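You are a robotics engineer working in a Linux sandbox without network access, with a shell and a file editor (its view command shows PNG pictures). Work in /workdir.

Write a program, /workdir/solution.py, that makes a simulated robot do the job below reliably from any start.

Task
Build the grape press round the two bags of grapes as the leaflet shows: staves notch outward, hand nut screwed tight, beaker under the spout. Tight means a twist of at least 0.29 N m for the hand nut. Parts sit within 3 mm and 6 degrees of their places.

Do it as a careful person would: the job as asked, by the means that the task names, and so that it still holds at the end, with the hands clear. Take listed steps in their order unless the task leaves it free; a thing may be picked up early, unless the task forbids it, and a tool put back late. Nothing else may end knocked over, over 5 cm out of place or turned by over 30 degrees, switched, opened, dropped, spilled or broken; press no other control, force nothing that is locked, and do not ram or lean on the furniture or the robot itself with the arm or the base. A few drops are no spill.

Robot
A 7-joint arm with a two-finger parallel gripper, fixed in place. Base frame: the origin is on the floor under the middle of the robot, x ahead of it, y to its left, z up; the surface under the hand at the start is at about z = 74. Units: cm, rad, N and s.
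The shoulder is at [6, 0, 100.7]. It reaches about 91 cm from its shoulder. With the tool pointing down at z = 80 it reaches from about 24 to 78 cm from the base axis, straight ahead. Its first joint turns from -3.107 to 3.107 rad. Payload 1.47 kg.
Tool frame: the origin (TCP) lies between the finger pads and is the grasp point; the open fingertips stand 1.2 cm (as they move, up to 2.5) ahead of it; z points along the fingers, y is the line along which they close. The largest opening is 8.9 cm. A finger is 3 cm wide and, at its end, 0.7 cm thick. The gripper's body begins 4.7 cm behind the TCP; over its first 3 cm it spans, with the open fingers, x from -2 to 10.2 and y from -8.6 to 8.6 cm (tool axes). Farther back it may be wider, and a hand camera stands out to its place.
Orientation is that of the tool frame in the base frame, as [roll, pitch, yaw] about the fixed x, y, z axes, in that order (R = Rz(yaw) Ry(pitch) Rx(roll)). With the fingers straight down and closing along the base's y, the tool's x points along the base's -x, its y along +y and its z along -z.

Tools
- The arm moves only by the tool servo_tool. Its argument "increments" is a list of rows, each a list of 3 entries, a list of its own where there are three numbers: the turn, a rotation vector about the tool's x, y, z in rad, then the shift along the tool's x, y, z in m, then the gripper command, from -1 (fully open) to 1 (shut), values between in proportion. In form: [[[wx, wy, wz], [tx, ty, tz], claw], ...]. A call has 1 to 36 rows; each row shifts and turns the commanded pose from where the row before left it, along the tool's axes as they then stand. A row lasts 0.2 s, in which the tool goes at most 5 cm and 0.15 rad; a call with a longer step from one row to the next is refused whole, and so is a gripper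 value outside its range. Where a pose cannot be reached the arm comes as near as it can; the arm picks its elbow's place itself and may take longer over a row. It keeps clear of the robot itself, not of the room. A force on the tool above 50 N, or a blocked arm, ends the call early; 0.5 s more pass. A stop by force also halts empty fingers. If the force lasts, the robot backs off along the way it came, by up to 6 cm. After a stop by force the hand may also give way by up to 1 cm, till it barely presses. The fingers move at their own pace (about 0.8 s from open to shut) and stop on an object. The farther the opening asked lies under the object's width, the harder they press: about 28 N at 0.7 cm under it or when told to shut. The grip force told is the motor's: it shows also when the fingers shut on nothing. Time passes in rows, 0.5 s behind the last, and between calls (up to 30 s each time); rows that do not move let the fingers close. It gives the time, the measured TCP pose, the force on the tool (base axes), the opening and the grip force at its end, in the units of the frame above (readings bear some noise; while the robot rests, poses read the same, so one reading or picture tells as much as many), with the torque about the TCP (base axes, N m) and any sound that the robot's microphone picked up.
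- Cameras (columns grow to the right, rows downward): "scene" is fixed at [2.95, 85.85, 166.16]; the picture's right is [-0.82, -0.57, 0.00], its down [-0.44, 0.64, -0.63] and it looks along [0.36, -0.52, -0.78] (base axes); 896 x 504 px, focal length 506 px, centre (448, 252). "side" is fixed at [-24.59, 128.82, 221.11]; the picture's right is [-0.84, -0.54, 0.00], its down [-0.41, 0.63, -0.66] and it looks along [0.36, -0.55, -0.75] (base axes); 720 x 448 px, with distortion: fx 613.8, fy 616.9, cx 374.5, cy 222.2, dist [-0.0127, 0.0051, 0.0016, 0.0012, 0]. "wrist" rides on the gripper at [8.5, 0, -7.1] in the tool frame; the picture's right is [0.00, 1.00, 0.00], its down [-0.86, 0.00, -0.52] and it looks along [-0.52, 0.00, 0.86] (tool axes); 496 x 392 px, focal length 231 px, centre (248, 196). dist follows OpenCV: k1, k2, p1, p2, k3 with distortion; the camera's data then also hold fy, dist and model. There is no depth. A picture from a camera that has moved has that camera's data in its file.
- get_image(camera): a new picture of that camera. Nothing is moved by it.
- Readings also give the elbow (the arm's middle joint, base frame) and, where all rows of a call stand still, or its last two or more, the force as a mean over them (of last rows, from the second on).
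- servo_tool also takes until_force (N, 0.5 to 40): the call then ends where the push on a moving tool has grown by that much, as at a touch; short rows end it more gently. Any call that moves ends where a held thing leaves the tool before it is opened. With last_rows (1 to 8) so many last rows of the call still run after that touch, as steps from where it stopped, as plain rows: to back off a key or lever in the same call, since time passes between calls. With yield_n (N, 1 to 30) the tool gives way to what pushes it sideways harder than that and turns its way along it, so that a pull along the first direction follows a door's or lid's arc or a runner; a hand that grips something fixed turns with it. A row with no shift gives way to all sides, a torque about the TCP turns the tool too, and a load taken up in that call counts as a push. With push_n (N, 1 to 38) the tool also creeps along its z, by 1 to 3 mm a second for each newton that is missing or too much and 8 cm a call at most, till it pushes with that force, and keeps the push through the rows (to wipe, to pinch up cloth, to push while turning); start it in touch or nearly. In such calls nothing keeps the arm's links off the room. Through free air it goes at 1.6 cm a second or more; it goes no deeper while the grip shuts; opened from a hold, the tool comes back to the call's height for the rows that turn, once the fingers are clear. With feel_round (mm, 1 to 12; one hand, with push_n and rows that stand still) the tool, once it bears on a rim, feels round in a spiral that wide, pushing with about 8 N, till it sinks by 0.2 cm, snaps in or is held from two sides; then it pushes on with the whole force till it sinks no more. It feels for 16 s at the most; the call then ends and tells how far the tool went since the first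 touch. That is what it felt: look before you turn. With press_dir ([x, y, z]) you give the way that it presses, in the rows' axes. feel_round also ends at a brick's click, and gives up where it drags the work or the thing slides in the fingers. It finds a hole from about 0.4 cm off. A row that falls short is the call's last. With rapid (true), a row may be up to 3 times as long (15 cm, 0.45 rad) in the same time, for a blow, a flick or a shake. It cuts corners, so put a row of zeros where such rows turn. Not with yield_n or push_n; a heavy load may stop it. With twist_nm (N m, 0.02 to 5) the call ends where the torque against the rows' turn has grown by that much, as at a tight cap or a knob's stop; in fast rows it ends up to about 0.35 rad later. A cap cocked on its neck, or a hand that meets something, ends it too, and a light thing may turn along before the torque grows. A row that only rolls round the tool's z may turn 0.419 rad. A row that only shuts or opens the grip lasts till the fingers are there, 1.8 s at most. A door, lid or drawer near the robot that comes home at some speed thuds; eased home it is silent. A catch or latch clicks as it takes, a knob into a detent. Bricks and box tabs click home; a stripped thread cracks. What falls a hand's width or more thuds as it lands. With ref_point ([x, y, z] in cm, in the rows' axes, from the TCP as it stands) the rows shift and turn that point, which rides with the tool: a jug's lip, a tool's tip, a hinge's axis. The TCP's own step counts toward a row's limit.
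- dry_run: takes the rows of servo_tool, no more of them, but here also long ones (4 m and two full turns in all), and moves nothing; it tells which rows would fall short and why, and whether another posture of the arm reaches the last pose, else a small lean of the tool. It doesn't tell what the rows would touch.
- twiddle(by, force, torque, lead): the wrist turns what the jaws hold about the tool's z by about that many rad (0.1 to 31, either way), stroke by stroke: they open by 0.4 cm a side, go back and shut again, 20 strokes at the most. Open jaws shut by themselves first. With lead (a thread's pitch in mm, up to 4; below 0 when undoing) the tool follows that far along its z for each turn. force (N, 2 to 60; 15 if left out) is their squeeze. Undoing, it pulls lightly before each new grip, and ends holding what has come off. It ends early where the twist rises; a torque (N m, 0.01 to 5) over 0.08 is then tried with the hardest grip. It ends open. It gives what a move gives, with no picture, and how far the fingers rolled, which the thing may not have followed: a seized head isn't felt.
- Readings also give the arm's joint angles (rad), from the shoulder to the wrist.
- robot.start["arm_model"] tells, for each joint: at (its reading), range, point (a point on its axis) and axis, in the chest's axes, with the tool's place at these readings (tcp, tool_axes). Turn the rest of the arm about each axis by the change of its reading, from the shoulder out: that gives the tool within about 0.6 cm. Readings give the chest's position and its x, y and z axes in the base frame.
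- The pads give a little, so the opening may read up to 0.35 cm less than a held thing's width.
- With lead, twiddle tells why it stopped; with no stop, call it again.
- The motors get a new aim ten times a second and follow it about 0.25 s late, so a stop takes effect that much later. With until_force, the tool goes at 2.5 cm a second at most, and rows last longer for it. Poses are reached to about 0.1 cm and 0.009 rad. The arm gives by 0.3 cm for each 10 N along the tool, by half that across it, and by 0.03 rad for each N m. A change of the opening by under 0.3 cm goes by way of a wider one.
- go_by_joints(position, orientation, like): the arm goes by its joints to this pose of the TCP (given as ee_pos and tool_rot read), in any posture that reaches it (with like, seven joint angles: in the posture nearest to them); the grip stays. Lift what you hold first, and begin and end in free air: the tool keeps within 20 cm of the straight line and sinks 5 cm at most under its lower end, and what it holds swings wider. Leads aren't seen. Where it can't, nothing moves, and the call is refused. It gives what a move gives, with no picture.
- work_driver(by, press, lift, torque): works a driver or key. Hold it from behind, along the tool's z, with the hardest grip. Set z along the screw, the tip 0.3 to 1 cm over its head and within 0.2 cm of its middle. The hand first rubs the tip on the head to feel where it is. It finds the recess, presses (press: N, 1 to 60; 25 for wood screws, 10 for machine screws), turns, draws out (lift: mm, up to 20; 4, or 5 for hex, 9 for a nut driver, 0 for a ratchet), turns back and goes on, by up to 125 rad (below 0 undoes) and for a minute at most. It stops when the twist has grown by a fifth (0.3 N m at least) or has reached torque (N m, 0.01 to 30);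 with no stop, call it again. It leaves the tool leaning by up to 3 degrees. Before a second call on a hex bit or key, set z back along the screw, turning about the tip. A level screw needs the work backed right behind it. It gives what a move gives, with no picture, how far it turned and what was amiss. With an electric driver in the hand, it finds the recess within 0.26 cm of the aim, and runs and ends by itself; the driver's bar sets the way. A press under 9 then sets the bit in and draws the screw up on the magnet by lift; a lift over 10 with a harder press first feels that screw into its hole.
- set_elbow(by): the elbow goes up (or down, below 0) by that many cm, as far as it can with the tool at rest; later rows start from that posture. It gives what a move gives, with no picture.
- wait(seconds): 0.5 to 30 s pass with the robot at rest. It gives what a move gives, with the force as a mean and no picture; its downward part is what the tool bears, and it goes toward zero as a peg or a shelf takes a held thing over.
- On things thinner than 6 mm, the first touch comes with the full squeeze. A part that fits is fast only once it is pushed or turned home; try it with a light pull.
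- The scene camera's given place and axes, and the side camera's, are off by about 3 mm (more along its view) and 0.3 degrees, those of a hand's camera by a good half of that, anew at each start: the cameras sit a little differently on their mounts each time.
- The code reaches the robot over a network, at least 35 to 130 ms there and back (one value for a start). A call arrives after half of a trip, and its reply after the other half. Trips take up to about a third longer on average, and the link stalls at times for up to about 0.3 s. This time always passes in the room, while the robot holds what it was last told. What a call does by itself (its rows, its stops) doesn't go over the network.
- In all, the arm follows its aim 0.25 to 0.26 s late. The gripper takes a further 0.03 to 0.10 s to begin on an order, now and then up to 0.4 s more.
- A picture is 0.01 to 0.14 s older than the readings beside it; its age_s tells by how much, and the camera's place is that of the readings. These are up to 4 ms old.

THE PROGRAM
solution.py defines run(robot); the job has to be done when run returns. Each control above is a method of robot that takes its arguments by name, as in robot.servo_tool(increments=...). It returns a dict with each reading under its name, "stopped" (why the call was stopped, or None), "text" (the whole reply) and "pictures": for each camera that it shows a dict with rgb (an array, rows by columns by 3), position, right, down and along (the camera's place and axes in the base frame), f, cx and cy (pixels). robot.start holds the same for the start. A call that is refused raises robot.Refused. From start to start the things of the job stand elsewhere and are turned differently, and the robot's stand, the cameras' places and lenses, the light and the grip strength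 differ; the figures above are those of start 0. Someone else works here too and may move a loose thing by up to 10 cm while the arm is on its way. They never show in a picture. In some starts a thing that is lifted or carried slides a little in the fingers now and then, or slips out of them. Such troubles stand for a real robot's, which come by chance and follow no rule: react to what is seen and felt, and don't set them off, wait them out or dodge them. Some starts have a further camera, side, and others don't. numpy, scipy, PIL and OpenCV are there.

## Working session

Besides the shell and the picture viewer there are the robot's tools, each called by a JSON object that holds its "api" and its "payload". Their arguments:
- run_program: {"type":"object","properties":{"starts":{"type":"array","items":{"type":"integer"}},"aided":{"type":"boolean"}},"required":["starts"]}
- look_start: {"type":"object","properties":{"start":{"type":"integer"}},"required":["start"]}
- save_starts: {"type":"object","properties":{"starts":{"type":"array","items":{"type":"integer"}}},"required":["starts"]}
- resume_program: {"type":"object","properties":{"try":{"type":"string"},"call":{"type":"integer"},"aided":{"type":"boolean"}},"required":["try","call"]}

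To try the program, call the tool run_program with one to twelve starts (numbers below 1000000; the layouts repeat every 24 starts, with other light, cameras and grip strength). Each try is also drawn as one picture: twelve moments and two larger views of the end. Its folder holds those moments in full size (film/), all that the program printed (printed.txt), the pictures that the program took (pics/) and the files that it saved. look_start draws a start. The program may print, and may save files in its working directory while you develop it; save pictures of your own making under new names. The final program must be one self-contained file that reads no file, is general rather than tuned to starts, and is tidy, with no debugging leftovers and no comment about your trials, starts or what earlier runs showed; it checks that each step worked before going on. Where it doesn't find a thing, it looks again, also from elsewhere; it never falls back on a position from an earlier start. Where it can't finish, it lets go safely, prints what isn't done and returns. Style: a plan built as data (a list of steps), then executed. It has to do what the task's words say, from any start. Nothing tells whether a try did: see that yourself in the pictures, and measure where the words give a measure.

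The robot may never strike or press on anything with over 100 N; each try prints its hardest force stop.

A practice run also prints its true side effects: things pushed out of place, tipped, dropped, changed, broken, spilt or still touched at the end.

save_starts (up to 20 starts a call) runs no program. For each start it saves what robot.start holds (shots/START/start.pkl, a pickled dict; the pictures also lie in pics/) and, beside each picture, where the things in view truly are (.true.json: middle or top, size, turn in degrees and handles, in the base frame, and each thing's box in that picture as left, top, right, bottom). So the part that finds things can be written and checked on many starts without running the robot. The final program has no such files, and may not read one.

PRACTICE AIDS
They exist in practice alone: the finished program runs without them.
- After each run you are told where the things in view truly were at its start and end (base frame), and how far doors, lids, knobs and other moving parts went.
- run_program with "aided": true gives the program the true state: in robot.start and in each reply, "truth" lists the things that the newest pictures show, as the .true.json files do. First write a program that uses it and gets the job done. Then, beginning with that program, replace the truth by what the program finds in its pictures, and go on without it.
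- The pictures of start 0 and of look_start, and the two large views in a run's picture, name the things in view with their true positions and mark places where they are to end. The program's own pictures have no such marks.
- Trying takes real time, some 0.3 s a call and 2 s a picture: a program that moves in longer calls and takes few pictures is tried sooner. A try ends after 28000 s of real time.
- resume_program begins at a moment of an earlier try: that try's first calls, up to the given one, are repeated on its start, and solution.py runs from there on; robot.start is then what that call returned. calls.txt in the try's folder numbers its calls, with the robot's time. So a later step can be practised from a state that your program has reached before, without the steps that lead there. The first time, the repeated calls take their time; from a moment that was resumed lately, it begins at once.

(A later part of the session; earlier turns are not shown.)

```bash
cd /workdir; cat dev/src/g_job.py
```

```text
# ---------------------------------------------------------------- the plan

TOLERANCE = 0.25


@dataclass(eq=False)
class Step:
    """Bring a part of a kind to a place on the press, along a way of offsets that ends there.

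    With a `twist` it is then screwed down till it takes that torque. With `slack` it is let go that much early.
    It is set anew unless it is seen `within` some distance of its place.
    """
    title: str
    kind: Kind
    place: np.ndarray
    way: tuple
    twist: float = 0.0
    slack: float = 0.0
    within: float = TOLERANCE
    seat: Seat = None
    part: Part = None
    attempts: int = 0


def spun(angle, way):
    return tuple(moved(turn(z=angle), way))


FLOOR = 7.2
PLAN = [
    Step("beaker under the spout", BEAKER, shift(11.35, 0, BOARD), ((2.6, 0, 8), (2.6, 0, 0.75), (0, 0, 0.75))),
    *(Step(f"bag {k + 1}", BAG, turn(z=k * pi) @ shift(0, 2.63, FLOOR),
           spun(k * pi, ((0, 1.5, 6), (0, 1, 2.8), (0, 0, 2.6)))) for k in range(2)),
    *(Step(f"stave {k + 1}", STAVE, turn(z=k * pi / 4) @ shift(0, -5.45, FLOOR),
           ((0, 0, 9.5), (0, 0, 1.5)), slack=1.0) for k in range(8)),
    Step("hoop", HOOP, shift(z=FLOOR + 7.2), ((0, 0, 8), (0, 0, 2.6))),
    *(Step(f"half plate {k + 1}", PLATE, turn(z=k * pi) @ shift(0, 2.6, FLOOR + 5.8),
           spun(k * pi, ((0, 1.5, 6), (0, 0.05, 4.5), (0, 0, 3.9))), within=0.18) for k in range(2)),
    *(Step(f"block {k + 1}", BLOCK, turn(z=k * pi) @ shift(1.82, 0, FLOOR + 8.4) @ ENDWISE,
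           spun(k * pi, ((1, 0, 4.5), (0, 0, 3), (0, 0, 1.3))), within=0.18) for k in range(2)),
    Step("disc", DISC, shift(z=FLOOR + 10.6), ((0, 0, 5.5), (0, 0, 3.7))),
    Step("washer", WASHER, shift(z=FLOOR + 11.8), ((0, 0, 4.3), (0, 0, 2.5))),
    Step("hand nut", NUT, shift(z=FLOOR + 12.3), ((0, 0, 3.8), (0, 0, 2.75)), twist=0.42),
]

# ---------------------------------------------------------------- carrying the plan out

PITCH_MM = 1.75
# How a part may slide and swivel between the pads, and points on a pad.
SLIDES = np.array([shift(z=z) @ turn(y=a) for z, a in product(np.arange(0, 2.7, 0.1), np.arange(-0.81, 0.82, 0.03))])
PAD = np.array(list(product(np.linspace(-1.4, 1.4, 5), [0], (-0.2, -1))))
# The offsets that are tried in turn while a part catches at a rim.
ASIDE = [(0, 0), (0, 0), (0.08, 0), (-0.08, 0), (0, 0.08), (0, -0.08), (0.18, 0), (-0.18, 0), (0.1, 0.12),
         (-0.1, -0.12), (0.32, 0), (-0.32, 0)]
# In the press's frame: the middle of the area where each fixture is sought, and the points of the bench
# that are looked at, each with the side to look from.
FIXTURES = {RACK: (-28, -11), TRAY: (32, -3), LEAFLET: (0, 22)}
SURVEY = [(-32, -3, -0.8), (-32, -3, 0.8), (10, 0, 1.6), (38, 0, 2.3), (38, 0, -2.3), (10, 0, -1.6)]
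# A fit or a search that comes up empty is a setback like any other.
SETBACKS = (Trouble, ValueError, IndexError)


class Worker:
    """Looks, grips and places.

    `load` holds the part in the fingers, with its pose in the tool frame; `trail` the poses that
    lead the hand out of a tight place; `lost` the kinds and last places of the missing parts.
    """

    def __init__(self, robot, plan):
        self.robot, self.arm, self.plan = robot, Arm(robot), plan
        self.mount = inv(self.arm.pose) @ camera_pose(robot.start["pictures"]["wrist"])
        self.scene, self.load, self.width, self.trail = None, [], 0, []
        self.lost, self.searched, self.swing = [], True, 0

    # ---- looking

    def snap(self):
        picture = self.robot.get_image(camera="wrist")["pictures"]["wrist"]
        return View(picture, self.arm.pose @ self.mount, self.arm.hand())

    def look(self, target, distance, side, slant=0.4):
        """Takes a picture of a point from a free place that has it in sight."""
        for pose in viewpoints(self.arm, self.mount, target, distance, side, slant)[:150]:
            hand = self.arm.hand(pose)
            if self.scene is None:
                poses = [pose] if hand.lowest > TABLE + 24 else None
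            elif hand.lowest > CRUISE and self.scene.clearance(hand, self.scene.bodies(), 3) > 2.5:
                poses = route(self.arm, self.scene, pose, self.load)
            else:
                poses = None
            if poses:
                self.follow(poses)
                return self.snap()
        if distance < 40:
            return self.look(target, distance + 10, side, slant / 2)
        raise self.hemmed_in()

    def sight_press(self):
        """A picture of the press's bowl, sought where the fixed camera sees red and then all around."""
        self.arm.glide(shift(z=max(0, TABLE + 34 - self.arm.pose[2, 3])) @ self.arm.pose)
        picture = self.robot.start["pictures"]["scene"]
        place, area = red_patch(View(picture, camera_pose(picture)))
        around = [np.r_[circle(55, 1, side)[0], TABLE + 12] for side in (0, 0.6, -0.6, 1.2, -1.2)]
        for target in [place, *around] if area else around:
            view = self.look(target, 32, bearing(target - self.arm.shoulder) + 1.6)
            place, area = red_patch(view)
            if area > 60 and norm(place - target) > 10:
                view = self.look(place, 32, bearing(place - self.arm.shoulder) + 1.6)
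            if area > 60:
                return view
        raise Trouble("the press is not to be seen")

    def find_press(self):
        """Finds the press, and with it how the hand camera sits."""
        view = self.sight_press()
        place = red_patch(view)[0]
        side = bearing(place - self.arm.shoulder) + self.swing
        poses = scatter(lattice(place, 3, 0.75), [np.eye(4)], np.arange(48) * pi / 24)
        views = [view] + [self.look(place + [0, 0, 1.5], 27, side + a) for a in (2.6, 0.6, -0.8, -2.4)]
        poses = [fit(PRESS, pose, views, leeway=STANDING)
                 for pose in search(PRESS, poses, views, 8, stray=(0.3, 0.3, 0, 0, 0, 0.05))]
        pose = max((pose @ turn(z=k * pi / 4) for pose in poses for k in range(8)),
                   key=lambda pose: support(PRESS, pose, views))
        for _ in range(3):
            pose = calibrate(PRESS, pose, views)
            shown = [support(PRESS, pose, [each]) for each in views]
            if min(shown) > max(0.4, 0.78 * max(shown)):
                break
        else:
            self.swing += 0.4
            raise Trouble("the press does not show clearly")
        self.mount = inv(view.hand.pose) @ view.pose
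        self.scene = Scene(pose)
        self.scene.find_fixture(LEAFLET, FIXTURES[LEAFLET], views)
        return views

    def survey(self):
        """Pictures of the whole bench, each time from other sides."""
        press, side = self.scene.press, bearing(self.scene.press[:, 0]) + self.swing
        self.swing += 1.0
        return [self.look(moved(press, [x, y, 1]), 37, side + swing) for x, y, swing in SURVEY]

    def take_stock(self):
        """Finds the press, what stands around it, and all parts."""
        views = self.find_press()
        for reach in (15, 22, 30):
            views += self.survey()
            for shape, side in FIXTURES.items():
                self.scene.find_fixture(shape, side, views, reach)
            if all(shape in self.scene.fixtures for shape in FIXTURES):
                break
        else:
            self.scene = None
            raise Trouble("the rack, the tray or the leaflet is not to be seen")
        scene = self.scene
        for step in self.plan:
            step.seat = Seat(step.kind, scene.press @ step.place, step.way @ scene.press[:3, :3].T, step.slack)
            scene.seats.append(step.seat)
        scene.find_staves(views)
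        self.lost = [(step.kind, None) for step in self.plan]
        for stave in scene.parts:
            self.lost.remove((stave.kind, None))
        self.spot_lost(views)
        scene.learn_pattern(views)

    def spot_lost(self, views, place=None):
        """Seeks the missing parts in some pictures, all over the bench or around a place."""
        spots = self.scene.spots()
        perches = spots[:0]
        if place is not None:
            off = norm((spots - place)[:, :2], axis=1)
            spots, perches = spots[off < 24], self.scene.perches(spots[off < 15])
        for part in self.scene.find_parts([kind for kind, _ in self.lost], spots, perches, views):
            _, last_place = self.lost.pop([kind for kind, _ in self.lost].index(part.kind))
            part.doubted = last_place is not None
        self.searched = not self.lost

    def search_around(self, place, count):
        """Seeks the missing parts around a place, in so many pictures from all sides."""
        self.swing += 0.5
        height = 9 if norm((place - self.scene.press[:3, 3])[:2]) < 12 else 4
        views = [self.look(np.r_[place[:2], TABLE + height], 29, self.swing + k * 2 * pi / count, 0.85 - 0.45 * (k % 2))
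                 for k in range(count)]
        for part in self.review(views):
            if not self.scene.seat_near(part):
                self.lose(part, part.middle)
        self.spot_lost(views, place)

    def find_lost(self):
        """Seeks the missing parts where they were last seen, then all over the bench, then at the press."""
        for place in [place for _, place in self.lost if place is not None]:
            if self.lost:
                self.search_around(place, 6)
        if self.lost:
            self.spot_lost(self.survey())
        if self.lost:
            self.search_around(self.scene.press[:3, 3], 8)
        self.searched = True

    def lose(self, part, place):
        self.scene.parts.remove(part)
        self.lost.append((part.kind, place))
        self.searched = False

    def review(self, views):
        """Marks and gives the parts that seem to have moved."""
        stirred = [part for part in self.scene.parts if self.scene.stirred(part, views)]
        for part in stirred:
            part.doubted = True
        return stirred

    def inspect(self, part):
        """Looks at a part from two sides and notes where it is now."""
        scene = self.scene
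        sides = bearing(part.middle - self.arm.shoulder) + np.arange(12) * pi / 6
        square_on = bearing(part.pose[:3, np.abs(part.pose[2, :3]).argmin()])
        awkward = 2 * np.cos(2 * (sides - sides[0])) + 4 * (part.kind is STAVE) * np.cos(4 * (sides - square_on))
        for slant in (0.62, 1.0):
            eyes = part.middle + 21 * np.c_[circle(np.sin(slant), 12, sides[0]), np.full(12, np.cos(slant))]
            merit = np.array([len(scene.in_sight(part, eye)) for eye in eyes]) - awkward
            if np.sort(merit)[-3] > 12 or part.lowest > TABLE + FLOOR - 1:
                break
        pairs = merit + merit[:, None] - 30 * np.maximum(np.cos(sides - sides[:, None]), -0.3)
        views = [self.look(part.middle, 21, sides[k], slant) for k in divmod(pairs.argmax(), 12)]
        if scene.examine(part, views) < min(0.32 + 0.1 * part.misses, 0.52):
            scene.phantoms.append(part)
            self.lose(part, part.middle)
            raise Trouble(f"the {part.kind.name} is not where it was")
        self.review(views)
        part.doubted = False
        return views

    # ---- moving

    def expect(self, stopped):
        """Raises trouble if the load is gone or a move was stopped."""
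        if self.load and self.arm.opening < max(self.width - 1, 0.3 * self.width):
            place = (self.arm.before + self.arm.pose)[:3, 3] / 2
            self.lose(self.let_go(), place)
            raise Trouble("the part slipped out of the fingers")
        if stopped:
            raise Trouble(stopped.split(";")[0])

    def hemmed_in(self):
        """The trouble of finding no way. The hand is to rise a little before the next try."""
        self.trail = [shift(z=np.clip(TABLE + 24 - self.arm.hand().lowest, 0, 3)) @ self.arm.aim]
        return Trouble("there is no free way")

    def follow(self, poses):
        for pose in poses:
            self.expect(self.arm.jump(pose))

    def travel(self, pose):
        poses = route(self.arm, self.scene, pose, self.load)
        if not poses:
            raise self.hemmed_in()
        self.follow(poses)

    def creep(self, pose, force=6):
        self.expect(self.arm.glide(pose, 0.5, until_force=force))

    def enter(self, pose):
        """Creeps into a tight place and keeps the way back in mind."""
        self.trail.append(self.arm.aim)
        self.creep(pose)

    def withdraw(self):
        while self.trail:
            self.creep(self.trail[-1], 14)
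            self.trail.pop()

    def recover(self):
        """Gets the hand clear and empty. A part that catches on the way out is left where it is."""
        try:
            self.withdraw()
        except Trouble:
            if self.load:
                self.let_go()
            elif self.trail:
                self.trail.pop()
            raise
        if self.load:
            part = self.load[0]
            self.see_held(part)
            aside = elsewhere(self.arm, self.scene, part, None, self.width)
            if not aside:
                raise Trouble(f"there is no place to put the {part.kind.name} down")
            self.put(part, aside[0].seat, wary=False)

    # ---- handling

    def seize(self, part, start, grip, views):
        """Takes a last look at a part and grips it. Gives its pose in the tool frame."""
        arm, scene = self.arm, self.scene
        tool, pose, opening = start.hold(grip)
        in_part, self.width = inv(pose) @ tool, start.widths[grip]
        scene.shunned.append(tool)
        arm.grip(opening)
        self.travel(tool @ shift(z=-4.5))
        view, others = self.snap(), scene.bodies(part)
        pose, _ = scene.settle(part.kind, pose, views + [view], others, (2, 1.5))
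        part.misses += 1
        if len(scene.in_sight(part, view.eye)) > 12 and scene.trust(part.kind, pose, [view], others) < 0.17:
            raise Trouble(f"the {part.kind.name} has moved")
        part.doubted = True
        self.enter(pose @ in_part)
        arm.grip(0)
        if not max(self.width - 0.5, 0.1) < arm.opening < self.width + 0.35:
            arm.grip(opening)
            raise Trouble(f"the fingers missed the {part.kind.name}")
        off = unscrew(shift(z=-1.5) @ inv(arm.pose) @ arm.aim @ shift(z=1.5))
        return shift(z=1.5) @ screw(off * [1, 0, 1, 0, 1, 0]) @ shift(z=-1.5) @ inv(in_part)

    def pick(self, part, start, grip, views):
        """Grips a part and lifts it."""
        arm, scene = self.arm, self.scene
        part.gripped = self.seize(part, start, grip, views)
        if part.kind is NUT and scene.on_spindle(part):
            self.loosen()
        scene.parts.remove(part)
        self.load, part.pose, part.tight, part.misses = [part], part.gripped, False, 0
        self.trail = [shift(*offset) @ arm.aim for offset in start.seat.way]
        self.withdraw()
        scene.shunned.pop()
        self.follow(inland(arm, scene, self.load))
        for above in raised(arm, arm.aim, self.load, CRUISE):
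            self.travel(above)
        self.see_held(part)

    def see_held(self, part):
        """Notes how a part sits in the fingers, where it may have slid or turned. Gives how sure that is."""
        view, others, tool = self.snap(), self.scene.bodies(), self.arm.pose
        pads = tool @ shift(z=1.5) @ turn(y=np.arctan2(-tool[2, 0], -tool[2, 2]))
        known = [tool @ part.pose, tool @ part.gripped]
        poses = np.vstack([pads @ SLIDES @ inv(pads) @ pose for pose in known])
        touched = moved(tool @ shift(z=fingertip(self.arm.opening)), PAD)
        poses = poses[[part.shape.distance(moved(inv(pose), touched)).min() < 0.1 for pose in poses]]
        scores, shifts = likeness(part.shape, poses, [view], 3), norm((poses - known[0]) * [5, 5, 5, 1], axis=(1, 2))
        poses = [*known, *leaders(part.shape, poses, scores, 7, 0.5),
                 *leaders(part.shape, poses, scores * (shifts < 1.5), 3, 0.3)]
        poses = [fit(part.shape, pose, [view], (5, 3, 2, 1.5), others, (0.07, 0.02, 0.1, 0.01, 0.03, 0.01), pads)
                 for pose in poses]
        scores = np.array([support(part.shape, pose, [view], others) for pose in poses])
        scores[2:] *= [gap(Body(part.shape, pose), others) > -0.3 for pose in poses[2:]]
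        changes = np.array([min(np.dot(apart(pose, old), [1, 5]) for old in known) for pose in poses])
        best = np.argmin(np.where(scores >= 0.72 * scores.max(), changes - 3 * scores, np.inf))
        part.pose = inv(tool) @ poses[best]
        return scores[best]

    def carry(self, part, seat, wary):
        """Brings a held part to the start of a seat's way. Gives the twin of the seat that its grip allows."""
        for _ in range(4):
            holds = Holds(self.arm, self.scene, part, seat, False, self.width)
            if shared_grip(holds, holds) is None:
                break
            tool, pose, _ = holds.hold(0)
            self.travel(shift(*seat.way[0]) @ tool)
            sure = self.see_held(part) > 0.3
            if np.dot(apart(tool @ part.pose, pose), [1, 5]) < 0.3 if sure else not wary:
                return pose
        raise Trouble(f"the {part.kind.name} sits askew in the fingers")

    def lower(self, part, goal, seat):
        """Lowers a held part the last bit into a seat. While it catches at the rim, it tries a little aside."""
        arm, height = self.arm, seat.way[-1, 2]
        across = unit(arm.pose[:3, 1] * [1, 1, 0])
        for x, y in ASIDE:
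            self.see_held(part)
            tool = shift(*(x * np.cross(across, [0, 0, 1]) + y * across)) @ goal @ inv(part.pose)
            if apart(tool, arm.aim)[1] > 0.2:
                break
            self.creep(shift(z=height - 0.1) @ tool, 10)
            self.trail.append(arm.aim)
            arm.glide(shift(z=-0.15 if seat.slack else -0.8) @ tool, 0.15, until_force=12 if seat.slack else 8)
            self.expect(None)
            if moved(arm.pose @ part.pose - goal, part.shape.middle)[2] < max(0.3, height - 1.5, seat.slack / 2):
                return
            self.creep(self.trail.pop(), 15)
        raise Trouble(f"the {part.kind.name} does not go in")

    def tighten(self, twist):
        """Screws the nut between the fingers down, if the hand is in line with the spindle. Tells if it is tight."""
        if self.arm.pose[2, 2] > -0.997 or norm((self.arm.pose - self.scene.press)[:2, 3]) > 0.3:
            return False
        for _ in range(5):
            stopped = self.arm.twiddle(by=20, lead=PITCH_MM, torque=twist)
            if stopped:
                return "torque asked" in stopped
        return False

    def loosen(self):
        """Screws the nut between the fingers off the spindle."""
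        for _ in range(4):
            self.arm.twiddle(by=-20, lead=-PITCH_MM, force=40, torque=0.8)
            if self.arm.opening < self.width + 0.2:
                return
        self.arm.grip(self.width + 1.2)
        raise Trouble("the hand nut does not come off")

    def screw_down(self, nut, start, twist, views):
        """Grips the nut where it sits on the spindle and tightens it."""
        self.seize(nut, start, shared_grip(start, start), views)
        nut.tight = self.tighten(twist)
        self.arm.grip(self.width + 1.2)
        self.withdraw()

    def put(self, part, seat, twist=0.0, wary=True):
        """Sets a held part down in a seat, lets go and comes out again: backward, if a finger is under it."""
        goal = self.carry(part, seat, wary)
        self.scene.shunned.append(goal @ inv(part.pose))
        for offset in seat.way[1:]:
            self.enter(shift(*offset) @ goal @ inv(part.pose))
        self.lower(part, goal, seat)
        self.scene.shunned.pop()
        part.tight = twist > 0 and self.tighten(twist)
        self.let_go()
        self.trail = [shift(*offset) @ self.arm.aim for offset in seat.way_out]
        if abs(self.arm.aim[2, 1]) > 0.3:
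            self.trail = [self.arm.aim @ shift(z=-4.5)]
        self.withdraw()

    def drag(self, part):
        """Sets the shut fingertips on a part that cannot be gripped, and slides it into the open."""
        arm = self.arm
        tool, way = dragging(arm, self.scene, part)
        arm.grip(0)
        self.travel(shift(z=0.6) @ tool @ shift(z=-4.5))
        self.enter(shift(z=0.6) @ tool)
        self.lose(part, part.middle + way[-1] / 2)
        arm.glide(shift(z=-0.5) @ tool, 0.15, until_force=4)
        for step in np.diff(way, axis=0):
            if arm.glide(shift(*step) @ arm.aim, 0.3, push_n=7, press_dir=(-tool[2, :3]).tolist(), until_force=15):
                break
        self.trail = [shift(z=0.8) @ arm.pose @ shift(z=-back) for back in (4.5, 0)]
        self.withdraw()

    def let_go(self):
        """Eases the squeeze, so that the fingers do not spring wide, and opens them a little."""
        part, opening = self.load.pop(), self.arm.opening
        part.pose, part.doubted = self.arm.pose @ part.pose, True
        self.scene.parts.append(part)
        self.arm.grip(opening - 0.25)
        self.arm.grip(max(self.width, opening) + 0.3)
        return part

    # ---- steps

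    def in_place(self, step):
        """Whether a step's part was last seen at its place. A narrow limit widens with each attempt."""
        if not self.scene or step.part not in self.scene.parts or (step.twist and not step.part.tight):
            return False
        pose = step.kind.nearest_twin(step.part.pose, step.seat.pose)
        limit = min(step.within + 0.01 * step.attempts, TOLERANCE)
        return norm(step.part.middle - step.seat.middle) < limit and apart(pose, step.seat.pose)[1] < 0.09

    def done(self, step):
        return self.in_place(step) and not step.part.doubted

    def loose_parts(self):
        placed = [step.part for step in self.plan if self.in_place(step)]
        return [part for part in self.scene.parts if part not in placed]

    def holds(self, part, ignored=()):
        """The grips on a part where it is. From a seat it leaves by that seat's way."""
        seat = self.scene.seat_near(part)
        way = seat.way if seat else escape(self.scene, part, self.scene.bodies(part, *self.loose_parts()))
        return Holds(self.arm, self.scene, part, Seat(part.kind, part.pose, way), ignored=ignored)

    def clear_away(self, parts):
        """Moves the first of some parts that can be gripped to a free place, or else drags one."""
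        if not parts:
            raise Trouble("the hand has no room")
        for part in parts:
            views = self.inspect(part)
            start = self.holds(part)
            aside = shared_grip(start, start) is not None and elsewhere(self.arm, self.scene, part, start)
            if aside:
                self.pick(part, start, aside[1], views)
                return self.put(part, aside[0].seat, wary=False)
        return self.drag(parts[0])

    def neighbours(self, body, part, reach):
        """The other loose parts within reach of a body, the nearest first."""
        gaps = {other: gap(body, [other], reach) for other in self.loose_parts() if other is not part}
        return sorted((other for other in gaps if gaps[other] < reach), key=gaps.get)

    def bring(self, step, views):
        """Brings a step's part to its place or nearer to that: onto a stopover, or by making room for it."""
        arm, scene, part = self.arm, self.scene, step.part
        end = Holds(arm, scene, part, step.seat, False)
        earlier = [other.part for other in self.plan[:self.plan.index(step) + 1]]
        in_way = [other for other in scene.parts if other not in earlier and any(
            gap(step.seat.shifted(offset), [other]) < 0.15 for offset in waypoints(step.seat.way))]
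        if in_way:
            return self.clear_away(sorted(in_way, key=lambda other: -other.lowest))
        if shared_grip(end, end) is None:
            return self.clear_away(self.neighbours(step.seat, part, 8))
        start = self.holds(part)
        if shared_grip(start, start) is None:
            near = self.neighbours(part, part, 8)
            start = self.holds(part, near)
            return self.drag(part) if shared_grip(start, start) is None else self.clear_away(near)
        if step.twist and scene.on_spindle(part) and part.pose[2, 2] > 0.95 and not part.tight:
            return self.screw_down(part, start, step.twist, views)
        there, grip = end, shared_grip(start, end)
        if grip is None:
            there, grip = (stopover(arm, scene, part, start, end)
                           or elsewhere(arm, scene, part, start, righting=True) or (None, None))
        if grip is None:
            near = self.neighbours(part, part, 15)
            return self.clear_away(near) if near and step.attempts % 2 else self.drag(part)
        self.pick(part, start, grip, views)
        self.put(part, there.seat, step.twist if there is end else 0.0)

    def choose(self, step):
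        """The part for a step: the nearest loose one of its kind."""
        loose = [part for part in self.loose_parts() if part.kind is step.kind]
        if not loose:
            self.searched, step.attempts = False, step.attempts + 5
            raise Trouble(f"no {step.kind.name} is to be seen")
        return min(loose, key=lambda part: norm(part.middle - step.seat.middle))

    def attempt(self, step):
        """Looks at a step's part and, unless it is in place, works on it."""
        if self.scene is None:
            self.take_stock()
        self.recover()
        if self.lost and not self.searched:
            self.find_lost()
        for part in self.loose_parts():
            if part.doubted and part is not step.part:
                self.inspect(part)
        if step.part not in self.scene.parts:
            step.part = self.choose(step)
        views = self.inspect(step.part)
        if not self.in_place(step):
            self.bring(step, views)

    def build(self):
        """Works at the first step that is not done, till none is left or one keeps failing."""
        while step := next((step for step in self.plan if not self.done(step)), None):
            step.attempts += 1
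            if step.attempts > 22:
                return
            try:
                self.attempt(step)
            except SETBACKS as trouble:
                print(f"{step.title}: {trouble}")

    def leave(self):
        """Lets go of whatever is still held and lifts the hand clear."""
        for _ in range(4):
            try:
                self.recover()
                break
            except SETBACKS as trouble:
                print(f"leaving: {trouble}")
        if self.load:
            self.arm.glide(shift(z=TABLE - self.arm.aim[2, 3]) @ self.arm.aim, 0.5, until_force=4)
            self.let_go()
        self.arm.glide(shift(z=max(0, TABLE + 30 - self.arm.aim[2, 3])) @ self.arm.aim, until_force=15)


def run(robot):
    worker = Worker(robot, [copy(step) for step in PLAN])
    worker.build()
    worker.leave()
    undone = [step.title for step in worker.plan if not worker.done(step)]
    print("Not done: " + ", ".join(undone) if undone else "The press is built and the hand nut is tight.")
```

```bash
cd /workdir; cut -c1-170 runs/042_start43/printed.txt | grep -v 'PIC' | grep -v '^  #' | sed -n 14,90p; cat dev/reseat.py dev/bags.py dev/drop.py; ls runs/042_start43 runs/042_start43/film
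```

```text
    examine beaker: [42.71 -20.34 0.00] u-0,0 y83.6 trust 0.74 lead 10 moved [0.11 0.07] each [0.73 0.73]
    grip beaker w 5.2 [42.71 -20.34 3.69] u0,-0v y68.6 tip [0.  0.  1.4] cost 0.47 way [[0.0, 0.0, 4.0]]
    held: change [-0.027, 0.009, -0.015, -0.001, -0.008, -0.0] 0.8288575656278877 [42.75 -13.40 8.55] u-1,9 y76.7
    put beaker [11.35 0.00 1.10] u0,-0 y0.0
    held: change [0.026, -0.003, -0.019, 0.003, -0.001, -0.0] 0.7611081818052807 [13.91 -0.00 9.10] u3,-4 y15.1
    held: change [-0.0, 0.005, -0.027, -0.002, -0.006, -0.0] 0.6931723589593162 [11.34 -0.07 1.96] u6,8 y15.1
== beaker under the spout /2 (call 49, cpu 54)
    examine beaker: [11.29 -0.06 1.10] u-0,0 y10.9 trust 0.66 lead 10 moved [0.15 0.08] each [0.61 0.69]
== bag 1 /1 (call 53, cpu 54)
    pattern up 1.0: 82
    pattern up -1.0: -2
    examine bag: [30.09 17.29 0.00] u-0,0 y84.3 trust 0.55 lead 10 moved [0.22 0.01] each [0.58 0.5 ]
    grip bag w 3.8 [29.81 14.47 5.65] u26,258v y84.3 tip [-2.21  0.    3.29] cost 2.00 way [[0.0, 0.0, 4.0]]
    held: change [0.024, 0.0, 0.033, -0.0, 0.002, 0.002] 0.6186988948447687 [30.05 17.35 8.50] u2,-2 y84.8
    put bag [0.00 2.63 7.20] u0,-0 y0.0
TEST drop bag [9.70 11.52 15.77] u95,85 y32.3
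  !! Trouble the part slipped out of the fingers
bag 1: the part slipped out of the fingers
== bag 1 /2 (call 74, cpu 59)
    found bag [4.66 16.88 1.80] u288,-956 y-163.4 0.59
    pattern up 0.0: 19
    pattern up -0.0: 48
    examine bag: [6.31 11.30 1.81] u-267,963v y15.4 trust 0.57 lead 10 moved [5.81 3.12] each [0.63 0.49]
    pattern up 0.0: 52
    pattern up -0.0: 18
    examine bag: [6.20 11.32 1.80] u-274,961 y16.0 trust 0.59 lead 10 moved [0.11 0.05] each [0.49 0.68]
    grip bag w 5.8 [4.40 13.77 4.62] u-66,2v y-164.0 tip [-1.23 -0.5   2.9 ] cost 0.62 way [[0.0, 0.0, 4.0]]
    held: change [-0.036, 0.007, 0.001, -0.002, -0.002, 0.001] 0.7223881958953285 [6.18 11.33 10.43] u-280,960 y16.3
    put bag [33.18 -10.69 3.01] u972,236 y-76.3
    held: change [-0.005, 0.002, 0.009, 0.002, -0.01, 0.004] 0.6954528033617086 [33.19 -10.70 7.97] u973,230 y-76.7
    held: change [-0.03, 0.003, 0.056, 0.001, -0.004, 0.005] 0.7501448008290399 [33.21 -10.72 5.93] u972,233v y-76.5
== bag 1 /3 (call 116, cpu 70)
    pattern up -0.0: 62
    pattern up 0.0: 23
    examine bag: [33.25 -10.96 2.88] u971,237v y-76.3 trust 0.76 lead 10 moved [0.37 0.17] each [0.78 0.72]
    grip bag w 8.55 [37.44 -10.28 4.58] u-461,-230v y9.4 tip [ 0.42 -0.53  3.49] cost 1.72 way [[0.0, 0.0, 4.0]]
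    held: change [-0.04, -0.001, -0.021, 0.002, 0.032, -0.0] 0.5442225988266334 [33.26 -10.99 10.29] u970,241 y-75.6
    put bag [0.00 2.63 7.20] u0,-0 y0.0
    held: change [-0.071, -0.001, -0.019, -0.001, -0.046, -0.001] 0.6704505980989447 [-0.03 3.90 13.14] u12,44 y0.1
    held: change [0.006, 0.003, -0.011, 0.0, 0.003, 0.0] 0.6755624753033135 [-0.04 4.13 13.26] u-4,-3 y0.1
    held: change [0.009, 0.002, -0.018, 0.002, 0.001, -0.003] 0.6494010855997259 [-0.00 2.62 9.90] u-6,-4 y0.3
== bag 1 /4 (call 145, cpu 75)
    pattern up 1.0: 34
    pattern up -1.0: -26
    examine bag: [-0.17 2.63 7.25] u14,-6 y0.7 trust 0.70 lead 10 moved [0.19 0.02] each [0.78 0.61]
== bag 2 /1 (call 151, cpu 76)
    pattern up 1.0: 36
    pattern up -1.0: -11
    examine bag: [44.35 8.75 1.10] u-0,-0 y-5.4 trust 0.69 lead 10 moved [0.11 0.04] each [0.71 0.64]
    grip bag w 3.8 [41.53 9.01 6.75] u258,-24v y-5.4 tip [-2.21  0.    3.29] cost 2.00 way [[0.0, 0.0, 4.0]]
    held: change [0.095, -0.003, -0.112, -0.002, -0.008, 0.0] 0.7166750841646978 [44.37 8.74 8.66] u11,2 y-5.1
    put bag [0.00 -2.63 7.20] u0,-0 y180.0
TEST drop bag [17.55 6.55 22.83] u-3,222 y99.9
  !! Trouble the part slipped out of the fingers
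bag 2: the part slipped out of the fingers
== bag 2 /2 (call 171, cpu 82)
    found bag [13.97 1.93 3.48] u443,870v y-30.1 0.68
    pattern up -0.2: 16
    pattern up 0.2: 56
    examine bag: [16.56 6.98 2.10] u-435,-866 y149.7 trust 0.74 lead 10 moved [5.84 3.14] each [0.68 0.78]
    pattern up 0.2: 56
    pattern up -0.2: 16
    examine bag: [16.55 6.98 2.07] u-437,-865 y149.5 trust 0.72 lead 10 moved [0.03 0.  ] each [0.62 0.76]
    grip bag w 8.55 [16.10 5.04 4.37] u259,442v y-114.7 tip [-0.32 -0.82  1.41] cost 1.43 way [[0.0, 0.0, 4.0]]
    held: change [-0.024, -0.003, -0.021, -0.013, 0.001, 0.008] 0.743605084560757 [16.50 7.03 10.37] u-434,-869 y149.7
    put bag [38.00 -10.00 1.10] u-0,0 y89.0
    held: change [0.051, 0.003, -0.047, -0.002, 0.002, 0.003] 0.6826172644894386 [37.94 -10.01 6.14] u-0,1 y88.9
    held: change [0.01, 0.002, -0.006, 0.0, 0.001, 0.001] 0.7351458502172746 [38.01 -10.08 4.10] u0,3 y88.9
== bag 2 /3 (call 214, cpu 97)
    pattern up 1.0: 86
    pattern up -1.0: -9
    examine bag: [38.02 -10.00 1.10] u-0,0 y88.5 trust 0.64 lead 10 moved [0.11 0.01] each [0.67 0.6 ]
    grip bag w 3.8 [37.95 -12.84 6.75] u7,259v y88.5 tip [-2.21  0.    3.29] cost 2.00 way [[0.0, 0.0, 4.0]]
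    held: change [0.088, -0.008, -0.0, 0.0, 0.007, -0.005] 0.6977207006027625 [38.00 -9.83 8.50] u0,-5 y88.3
    put bag [0.00 -2.63 7.20] u0,-0 y180.0
    held: change [0.054, -0.001, -0.075, -0.002, -0.013, 0.005] 0.7436587104960797 [0.05 -4.09 13.28] u-15,-2 y179.8
    held: change [0.002, -0.007, -0.078, -0.002, 0.01, -0.002] 0.7651601579558474 [0.01 -2.65 9.96] u10,-4 y-180.0

# ---- test: every plate and block is set twice
_in_place=Worker.in_place
PUTS={}
def _count(self,r,b,part,seat,*a,**k):
    for s in self.plan:
        if s.seat is seat: PUTS[s.title]=PUTS.get(s.title,0)+1
wrapm(Worker,'put',_count)
Worker.in_place=lambda self,step:_in_place(self,step) and (step.within>.2 or PUTS.get(step.title,0)>1)

SPAN[:]=.2,.65
RATE.update({'bag':1,'beaker':0})
def _stop(self,step):
    if step.title=='stave 1': raise RuntimeError('TEST stop')
wrapm(Worker,'attempt',None,_stop)

# ---- harness: let parts go on purpose, to practise the recovery
RNG=[None]; PLANNED=[None]; DROPPED=set(); CUR=[None]; RATE={'stave':.3}; SPAN=[0,1.15]
wrapm(Worker,'attempt',None,lambda self,step:CUR.__setitem__(0,step.title))
def _carry(self,part,seat,*a):
    if RNG[0] is None: RNG[0]=np.random.default_rng(int(abs(self.mount[0,3])*1e6))
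    r=RNG[0]
    if CUR[0] not in DROPPED and r.random()<RATE.get(part.kind.name,.5):
        tool=None
        h=Holds(self.arm,self.scene,part,seat,False,self.width)
        if shared_grip(h,h) is None: return
        poses=route(self.arm,self.scene,shift(*seat.way[0])@h.hold(0)[0],self.load)
        if not poses: return
        DROPPED.add(CUR[0])
        J=np.vstack([self.arm.joints,self.arm.solve(poses)[0]]);P=self.arm.forward(J)[0];L=np.r_[0,np.cumsum(norm(np.diff(P[:,:3,3],axis=0),axis=1)+.1)]
        u=min(r.uniform(*SPAN),1)*L[-1];k=min(np.searchsorted(L,u),len(L)-1)
        self.follow(poses[:k-1]+[self.arm.forward((J[k-1]+(J[k]-J[k-1])*(u-L[k-1])/(L[k]-L[k-1]))[None])[0][0]])
        print('TEST drop',part.kind.name,fmt(self.arm.pose@part.pose))
        self.arm.grip(self.width+.4);self.arm.grip(self.width+.4);self.arm.grip(0);self.expect(None)
    DROPPED.add(CUR[0])
wrapm(Worker,'carry',None,_carry)
runs/042_start43:
calls.txt
film
film.png
log.pkl
pics
printed.txt
solution.py

runs/042_start43/film:
00_0s.png
01_27s.png
02_73s.png
03_91s.png
04_111s.png
05_137s.png
06_175s.png
07_215s.png
08_255s.png
09_301s.png
10_361s.png
11_418s.png
```

```bash
cd /workdir; cat dev/src/dd_scene.py; grep -n "BAG" dev/src/b*.py
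```

```text
# ---------------------------------------------------------------- what stands where

STANDING = (1, 1, 0.005, 3e-4, 3e-4, 0.3)
LIFT = ((0, 0, 4),)
SKIN_POINTS = 900
NUDGES = np.array([shift(*nudge) for nudge in product(np.linspace(-1, 1, 13), repeat=3)])


class Part(Body):
    """A part of the press. It is `doubted` while it may have moved since it was last looked at.

    `lead` is the evidence gathered for the way round that it lies, `gripped` its pose in the tool frame
    when it was picked up, `misses` how often that failed since.
    """

    def __init__(self, kind, pose):
        super().__init__(kind.shape, pose)
        self.kind, self.doubted, self.tight, self.gripped, self.misses = kind, False, False, None, 0
        self.lead = 6 * (pose[2, 2] > 0.9)


class Seat(Body):
    """A place for a part of some kind, with the way of offsets that leads there and the empty hand's way out.

    The way ends `slack` above the place; from there the part slides home by itself.
    """

    def __init__(self, kind, pose, way, slack=0.0):
        super().__init__(kind.shape, pose)
        self.kind, self.way, self.slack = kind, np.array(way, float), slack
        self.way_out = [*self.way[self.way[:, 2] > 4], *LIFT]


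def probes(kind, poses):
    """For many poses, a dozen points inside the part."""
    return (poses[:, :3, :3] @ kind.shape.core[:12].T).swapaxes(1, 2) + poses[:, None, :3, 3]


def buried(kind, poses, others):
    """For many poses, the share of the part that would be inside other bodies."""
    points = probes(kind, poses).reshape(-1, 3)
    inside = np.zeros(len(points), bool)
    for body in others:
        local = moved(inv(body.pose), points)
        near = ((local > body.shape.low) & (local < body.shape.high)).all(axis=1)
        inside[near] |= body.shape.distance(local[near]) < 0
    return inside.reshape(len(poses), -1).mean(axis=1)


def tint(kind, poses, views):
    """For many poses, the share of the part that would have its colour in the pictures."""
    points = probes(kind, poses)
    good, count = np.zeros(len(poses)), np.zeros(len(poses))
    for view in views:
        cells = view.cells(view.project(points))
        fits = norm((view.hues[cells] - np.float32(kind.hue[:2])) / np.float32(kind.hue[2:]), axis=2) < 1
        good += (fits * view.free[cells]).sum(axis=1)
        count += view.free[cells].sum(axis=1)
    return good / (count + 1)


def hidden(points, eye, others):
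    """Which points some bodies hide from an eye."""
    return np.any([body.shape.hides(moved(inv(body.pose), points), moved(inv(body.pose), eye), 0)
                   for body in others], axis=0)


def mottling(pose, views, others):
    """For points all over a bag, how much paler they are than their surroundings and how well they show."""
    depths = BAG.shape.over_planes(BAG.shape.core[:SKIN_POINTS])
    normals = BAG.shape.planes[depths.argmax(axis=1), :3] @ pose[:3, :3].T
    points = moved(pose, BAG.shape.core[:SKIN_POINTS]) - normals * depths.max(axis=1, keepdims=True)
    near = np.exp(-0.5 * squareform(pdist(np.c_[points, 3 * normals])) ** 2)
    pale, shown = np.zeros((2, SKIN_POINTS))
    for view in views:
        facing = np.sum(unit(view.eye - points) * normals, axis=1)
        weights = np.maximum(facing - 0.2, 0) * (view.shows(points) & ~hidden(points, view.eye, others))
        tone = np.log(view.smooth()[view.cells(view.project(points))][:, 1] + 8)
        pale += weights * np.tanh(10 * (tone - near @ (weights * tone) / (near @ weights + 1e-9)))
        shown += weights
    return np.array([pale, shown]) / (shown + 0.2)


class Scene:
    """The press, the things around it and the parts, as last seen.

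    `shunned` are the tool poses where the hand had no luck, `phantoms` the parts that proved not to be there.
    `pattern` is the mottling of an upright bag.
    """

    def __init__(self, press):
        self.press = press
        self.fixtures = {PRESS: Body(PRESS, press)}
        self.parts, self.seats, self.pockets, self.shunned, self.phantoms = [], [], [], [], []
        self.pattern = np.zeros(SKIN_POINTS)

    def bodies(self, *left_out):
        return [body for body in (*self.fixtures.values(), *self.parts) if body not in left_out]

    def room(self, points):
        """How far points are from the walls and the table."""
        x, y, z = np.moveaxis(moved(inv(self.press), points), -1, 0)
        return np.minimum(np.minimum(SIDE_WALL - x, BACK_WALL - y), z)

    def clearance(self, body, others, enough=1.0):
        return gap(body, others, min(enough, self.room(moved(body.pose, body.shape.corners)).min()))

    def ground(self, points):
        """The height of the table or the board under each point."""
        points = np.c_[points[:, :2], np.full(len(points), TABLE + BOARD / 2)]
        on_board = [body.shape.distance(moved(inv(body.pose), points)) < 0 for body in self.fixtures.values()]
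        return TABLE + BOARD * np.any(on_board, axis=0)

    def spots(self, step=1.0):
        """Places all over the bench where a part could lie."""
        spots = moved(self.press, list(product(np.arange(BENCH_END, SIDE_WALL, step),
                                               np.arange(BENCH_FRONT - 1, 30, step), [0])))
        spots[:, 2] = self.ground(spots)
        return spots

    def perches(self, spots):
        """Points over some spots where the middle of a part may be that leans or lies on something."""
        points = np.vstack([spots + [0, 0, z] for z in np.arange(1, 23)])
        near = np.min([body.shape.distance(moved(inv(body.pose), points)) for body in self.bodies()], axis=0)
        return points[(near > 0.1) & (near < 3.2)]

    def seat_near(self, part):
        """The seat that a part is in or just above, if there is one."""
        return next((seat for seat in self.seats + self.pockets
                     if seat.kind is part.kind and norm((part.middle - seat.middle) * [1, 1, 0.3]) < 1), None)

    def on_spindle(self, part):
        return part.kind in (DISC, WASHER, NUT) and norm((part.middle - self.press[:3, 3])[:2]) < 0.5

    def in_sight(self, part, eye):
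        """Which of some points in a part nothing hides from an eye."""
        points = moved(part.pose, part.shape.core[:30])
        return points[~hidden(points, eye, self.bodies(part))]

    def stirred(self, part, views):
        """Whether the views show a part's place well, and the part seems to have moved."""
        others = self.bodies(part)
        views = [view for view in views
                 if norm(view.eye - part.middle) < 34 and view.shows(self.in_sight(part, view.eye)).sum() > 20]
        if len(views) < 2:
            return False
        pose = fit(part.shape, part.pose, views, others=others)
        old, new = (support(part.shape, each, views, others) for each in (part.pose, pose))
        return new < 0.3 or (new > 1.8 * old and np.dot(apart(pose, part.pose), [1, 2]) > 0.5)

    def find_fixture(self, shape, side, views, reach=15):
        """Seeks the rack, the tray or the leaflet on its side of the press."""
        yaws = bearing(self.press[:, 0]) + np.arange(-0.7, 0.71, 0.05)
        poses = scatter(lattice(moved(self.press, [*side, 0]), reach, 1), [np.eye(4)], yaws)
        others = [self.fixtures[PRESS]]
        poses = [fit(shape, pose, views, others=others, leeway=STANDING)
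                 for pose in search(shape, poses, views, 4, stray=(0.4, 0.4, 0, 0, 0, 0.03))]
        scores = [support(shape, pose, views, others) for pose in poses]
        if max(scores) > 0.35:
            self.fixtures[shape] = Body(shape, poses[np.argmax(scores)])

    def sunk(self, kind, pose):
        """Whether a part would be deep in the table or a board."""
        corners = moved(pose, kind.shape.corners)
        return corners[:, 2].min() < self.ground(corners).min() - 0.6

    def trust(self, kind, pose, views, others):
        """How well edges and colour bear a part out."""
        colour = min(1, 0.3 + 1.4 * tint(kind, pose[None], views)[0])
        return support(kind.shape, pose, views, others) * colour * (0.4 if self.sunk(kind, pose) else 1)

    def settle(self, kind, pose, views, others, reaches=(4, 3, 2, 1.5)):
        """Fits a part's pose, flat on the ground if the pictures allow it. Gives it with its trust."""
        pose = fit(kind.shape, pose, views, reaches, others)
        trust = self.trust(kind, pose, views, others)
        flat = pose[:3, :3] @ kind.nearest_down(pose)
        middle = moved(pose, kind.shape.middle)
        laid = shift(*middle) @ turn(*np.cross(flat, [0, 0, -1])) @ shift(*-middle) @ pose
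        drop = self.ground(moved(pose, kind.shape.core[:40])).max() - Body(kind.shape, laid).lowest
        if flat[2] < -0.975 and abs(drop) < 0.5:
            laid = fit(kind.shape, shift(z=drop) @ laid, views, (2, 1.5), others, STANDING)
            laid_trust = self.trust(kind, laid, views, others)
            if laid_trust > (0.78 if kind is BAG and flat[2] < -0.995 else 0.93) * trust:
                return laid, laid_trust
        return pose, trust

    def learn_pattern(self, views):
        """Notes the mottling of the bags that stand upright."""
        bags = [part for part in self.parts if part.kind is BAG and part.pose[2, 2] > 0.8]
        if bags:
            pale, shown = sum(mottling(bag.pose, views, self.bodies(bag)) for bag in bags)
            self.pattern = pale / np.maximum(shown, 1)

    def pattern_match(self, pose, views, others):
        """How well its mottling bears out a bag's pose. In doubt it is upright."""
        pale, shown = mottling(pose, views, others)
        return self.pattern @ (pale - shown * self.pattern / 2) + 3 * pose[2, 2]

    def examine(self, part, views):
        """Fits a part's pose anew, and makes sure that it is not just a lookalike. Gives its trust."""
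        kind, others, seat = part.kind, self.bodies(part), self.seat_near(part)
        rough = self.settle(kind, part.pose, views, others, (6, 4, 3, 2, 1.5))[0]
        nudged = np.vstack([NUDGES @ rough, NUDGES @ part.pose])
        starts = [kind.nearest_twin(seat.pose, part.pose)] if seat else []
        starts += [rough, *leaders(kind.shape, nudged, likeness(kind.shape, nudged, views, 2), 4, 0.4)]
        fits = [self.settle(kind, pose, views, others, (3, 2, 1.5)) for pose in starts]
        pose = max(fits, key=lambda pair: pair[1] * (1.08 if pair is fits[0] else 1))[0]
        poses = [pose] + [self.settle(kind, pose @ move, views, others)[0] for move in kind.alike]
        scores = [evidence(kind.shape, pose, views, others) - 30 * self.sunk(kind, pose)
                  + part.lead * (apart(kind.nearest_twin(pose, part.pose), part.pose)[1] < 0.7) for pose in poses]
        part.pose, part.lead = poses[np.argmax(scores)], min(np.ptp(sorted(scores)[-2:]), 10)
        if kind is BAG:
            part.pose = max(part.pose @ BAG_ENDS, key=lambda pose: self.pattern_match(pose, views, others))
        return self.trust(kind, part.pose, views, others)

    def plausible(self, part):
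        """Whether a new part would rest on something and go through nothing."""
        if self.on_spindle(part):
            return gap(part, self.parts) > -0.5
        others = self.bodies()
        return abs(self.clearance(part, others)) < 0.5 and buried(part.kind, part.pose[None], others)[0] < 0.2

    def candidates(self, kind, spots, rests, views):
        """The likeliest poses for a part of a kind that rests in some ways at some spots."""
        poses, scores = [], []
        for rest, batch in product(rests, (spots[k::3] for k in range(3))):
            count = 24 * (1 + (kind is HOOP))
            yaws = np.arange(count // (kind.folds if rest[2, 2] > 0.999 else 1)) * 2 * pi / count
            likely = batch if kind is HOOP else batch[tint(kind, scatter(batch, [rest], [0]), views) > 0.2]
            tries = scatter(likely, [rest], yaws)
            score = likeness(kind.shape, tries, views, 4)
            best = np.argsort(-score)[:500]
            if len(best):
                poses.append(tries[best])
                scores.append(score[best] * np.minimum(1, 0.3 + 1.2 * tint(kind, tries[best], views))
                              * np.clip(1.2 - 2 * buried(kind, tries[best], self.bodies()), 0, 1))
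        if not poses:
            return []
        return search(kind.shape, leaders(kind.shape, np.vstack(poses), np.hstack(scores), 60, 2), views, 10, 4)

    def find_parts(self, wanted, spots, perches, views):
        """Seeks parts of the wanted kinds: upright, then fallen, then on other things. Adds and gives them."""
        wanted, found, seen = list(wanted), [], []
        for stage, least in enumerate((0.52, 0.52, 0.36)):
            others = self.bodies()
            blanked = [view.unexplained(others) for view in views if wanted]
            for kind in dict.fromkeys(wanted):
                places, rests = [(spots, kind.rests[:1]), (spots, kind.tipped), (perches, kind.slants)][stage]
                poses = [seat.pose for seat in self.seats + self.pockets if seat.kind is kind and self.plausible(seat)]
                for pose in (*poses, *self.candidates(kind, places, rests, blanked)):
                    seen.append(Part(kind, self.settle(kind, pose, views, others, (3, 2, 1.5))[0]))
            trusts = {part: self.belief(part, views, blanked) for part in seen if part.kind in wanted}
            for part in sorted(trusts, key=trusts.get, reverse=True):
                if trusts[part] > least and part.kind in wanted and self.plausible(part):
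                    wanted.remove(part.kind)
                    found.append(part)
                    self.parts.append(part)
        return found

    def belief(self, part, views, blanked):
        """The trust in a new part. It is less if it has fallen, or was a phantom before."""
        trust = np.mean([self.trust(part.kind, part.pose, each, self.bodies()) for each in (views, blanked)])
        fooled = sum(other.kind is part.kind and norm(other.middle - part.middle) < 1 for other in self.phantoms)
        return trust * (1 if part.pose[2, 2] > 0.7 else 0.9) * 0.85 ** fooled

    def find_staves(self, views):
        """Notes the rack's pockets, and adds the staves that stand in them."""
        self.pockets = [Seat(STAVE, self.fixtures[RACK].pose @ shift(x, y, BOARD), ((0, 0, 4.5), (0, 0, 2.7)))
                        for x, y in product((9.3, 3.1, -3.1, -9.3), (-3.1, 3.1))]
        self.parts += [Part(STAVE, pocket.pose) for pocket in self.pockets if any(
            self.trust(STAVE, pocket.pose @ turn(z=side), views, self.bodies()) > 0.26 for side in (0, pi))]
dev/src/bb_kinds.py:118:BAG_ENDS = np.array([np.eye(4), rolled(2.9, y=pi)])
dev/src/bb_kinds.py:123:BAG = Kind("bag", bag_shape(), (0.36, 0.05, 0.33, 0.19),
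dev/src/bb_kinds.py:127:              for end in BAG_ENDS)],
```

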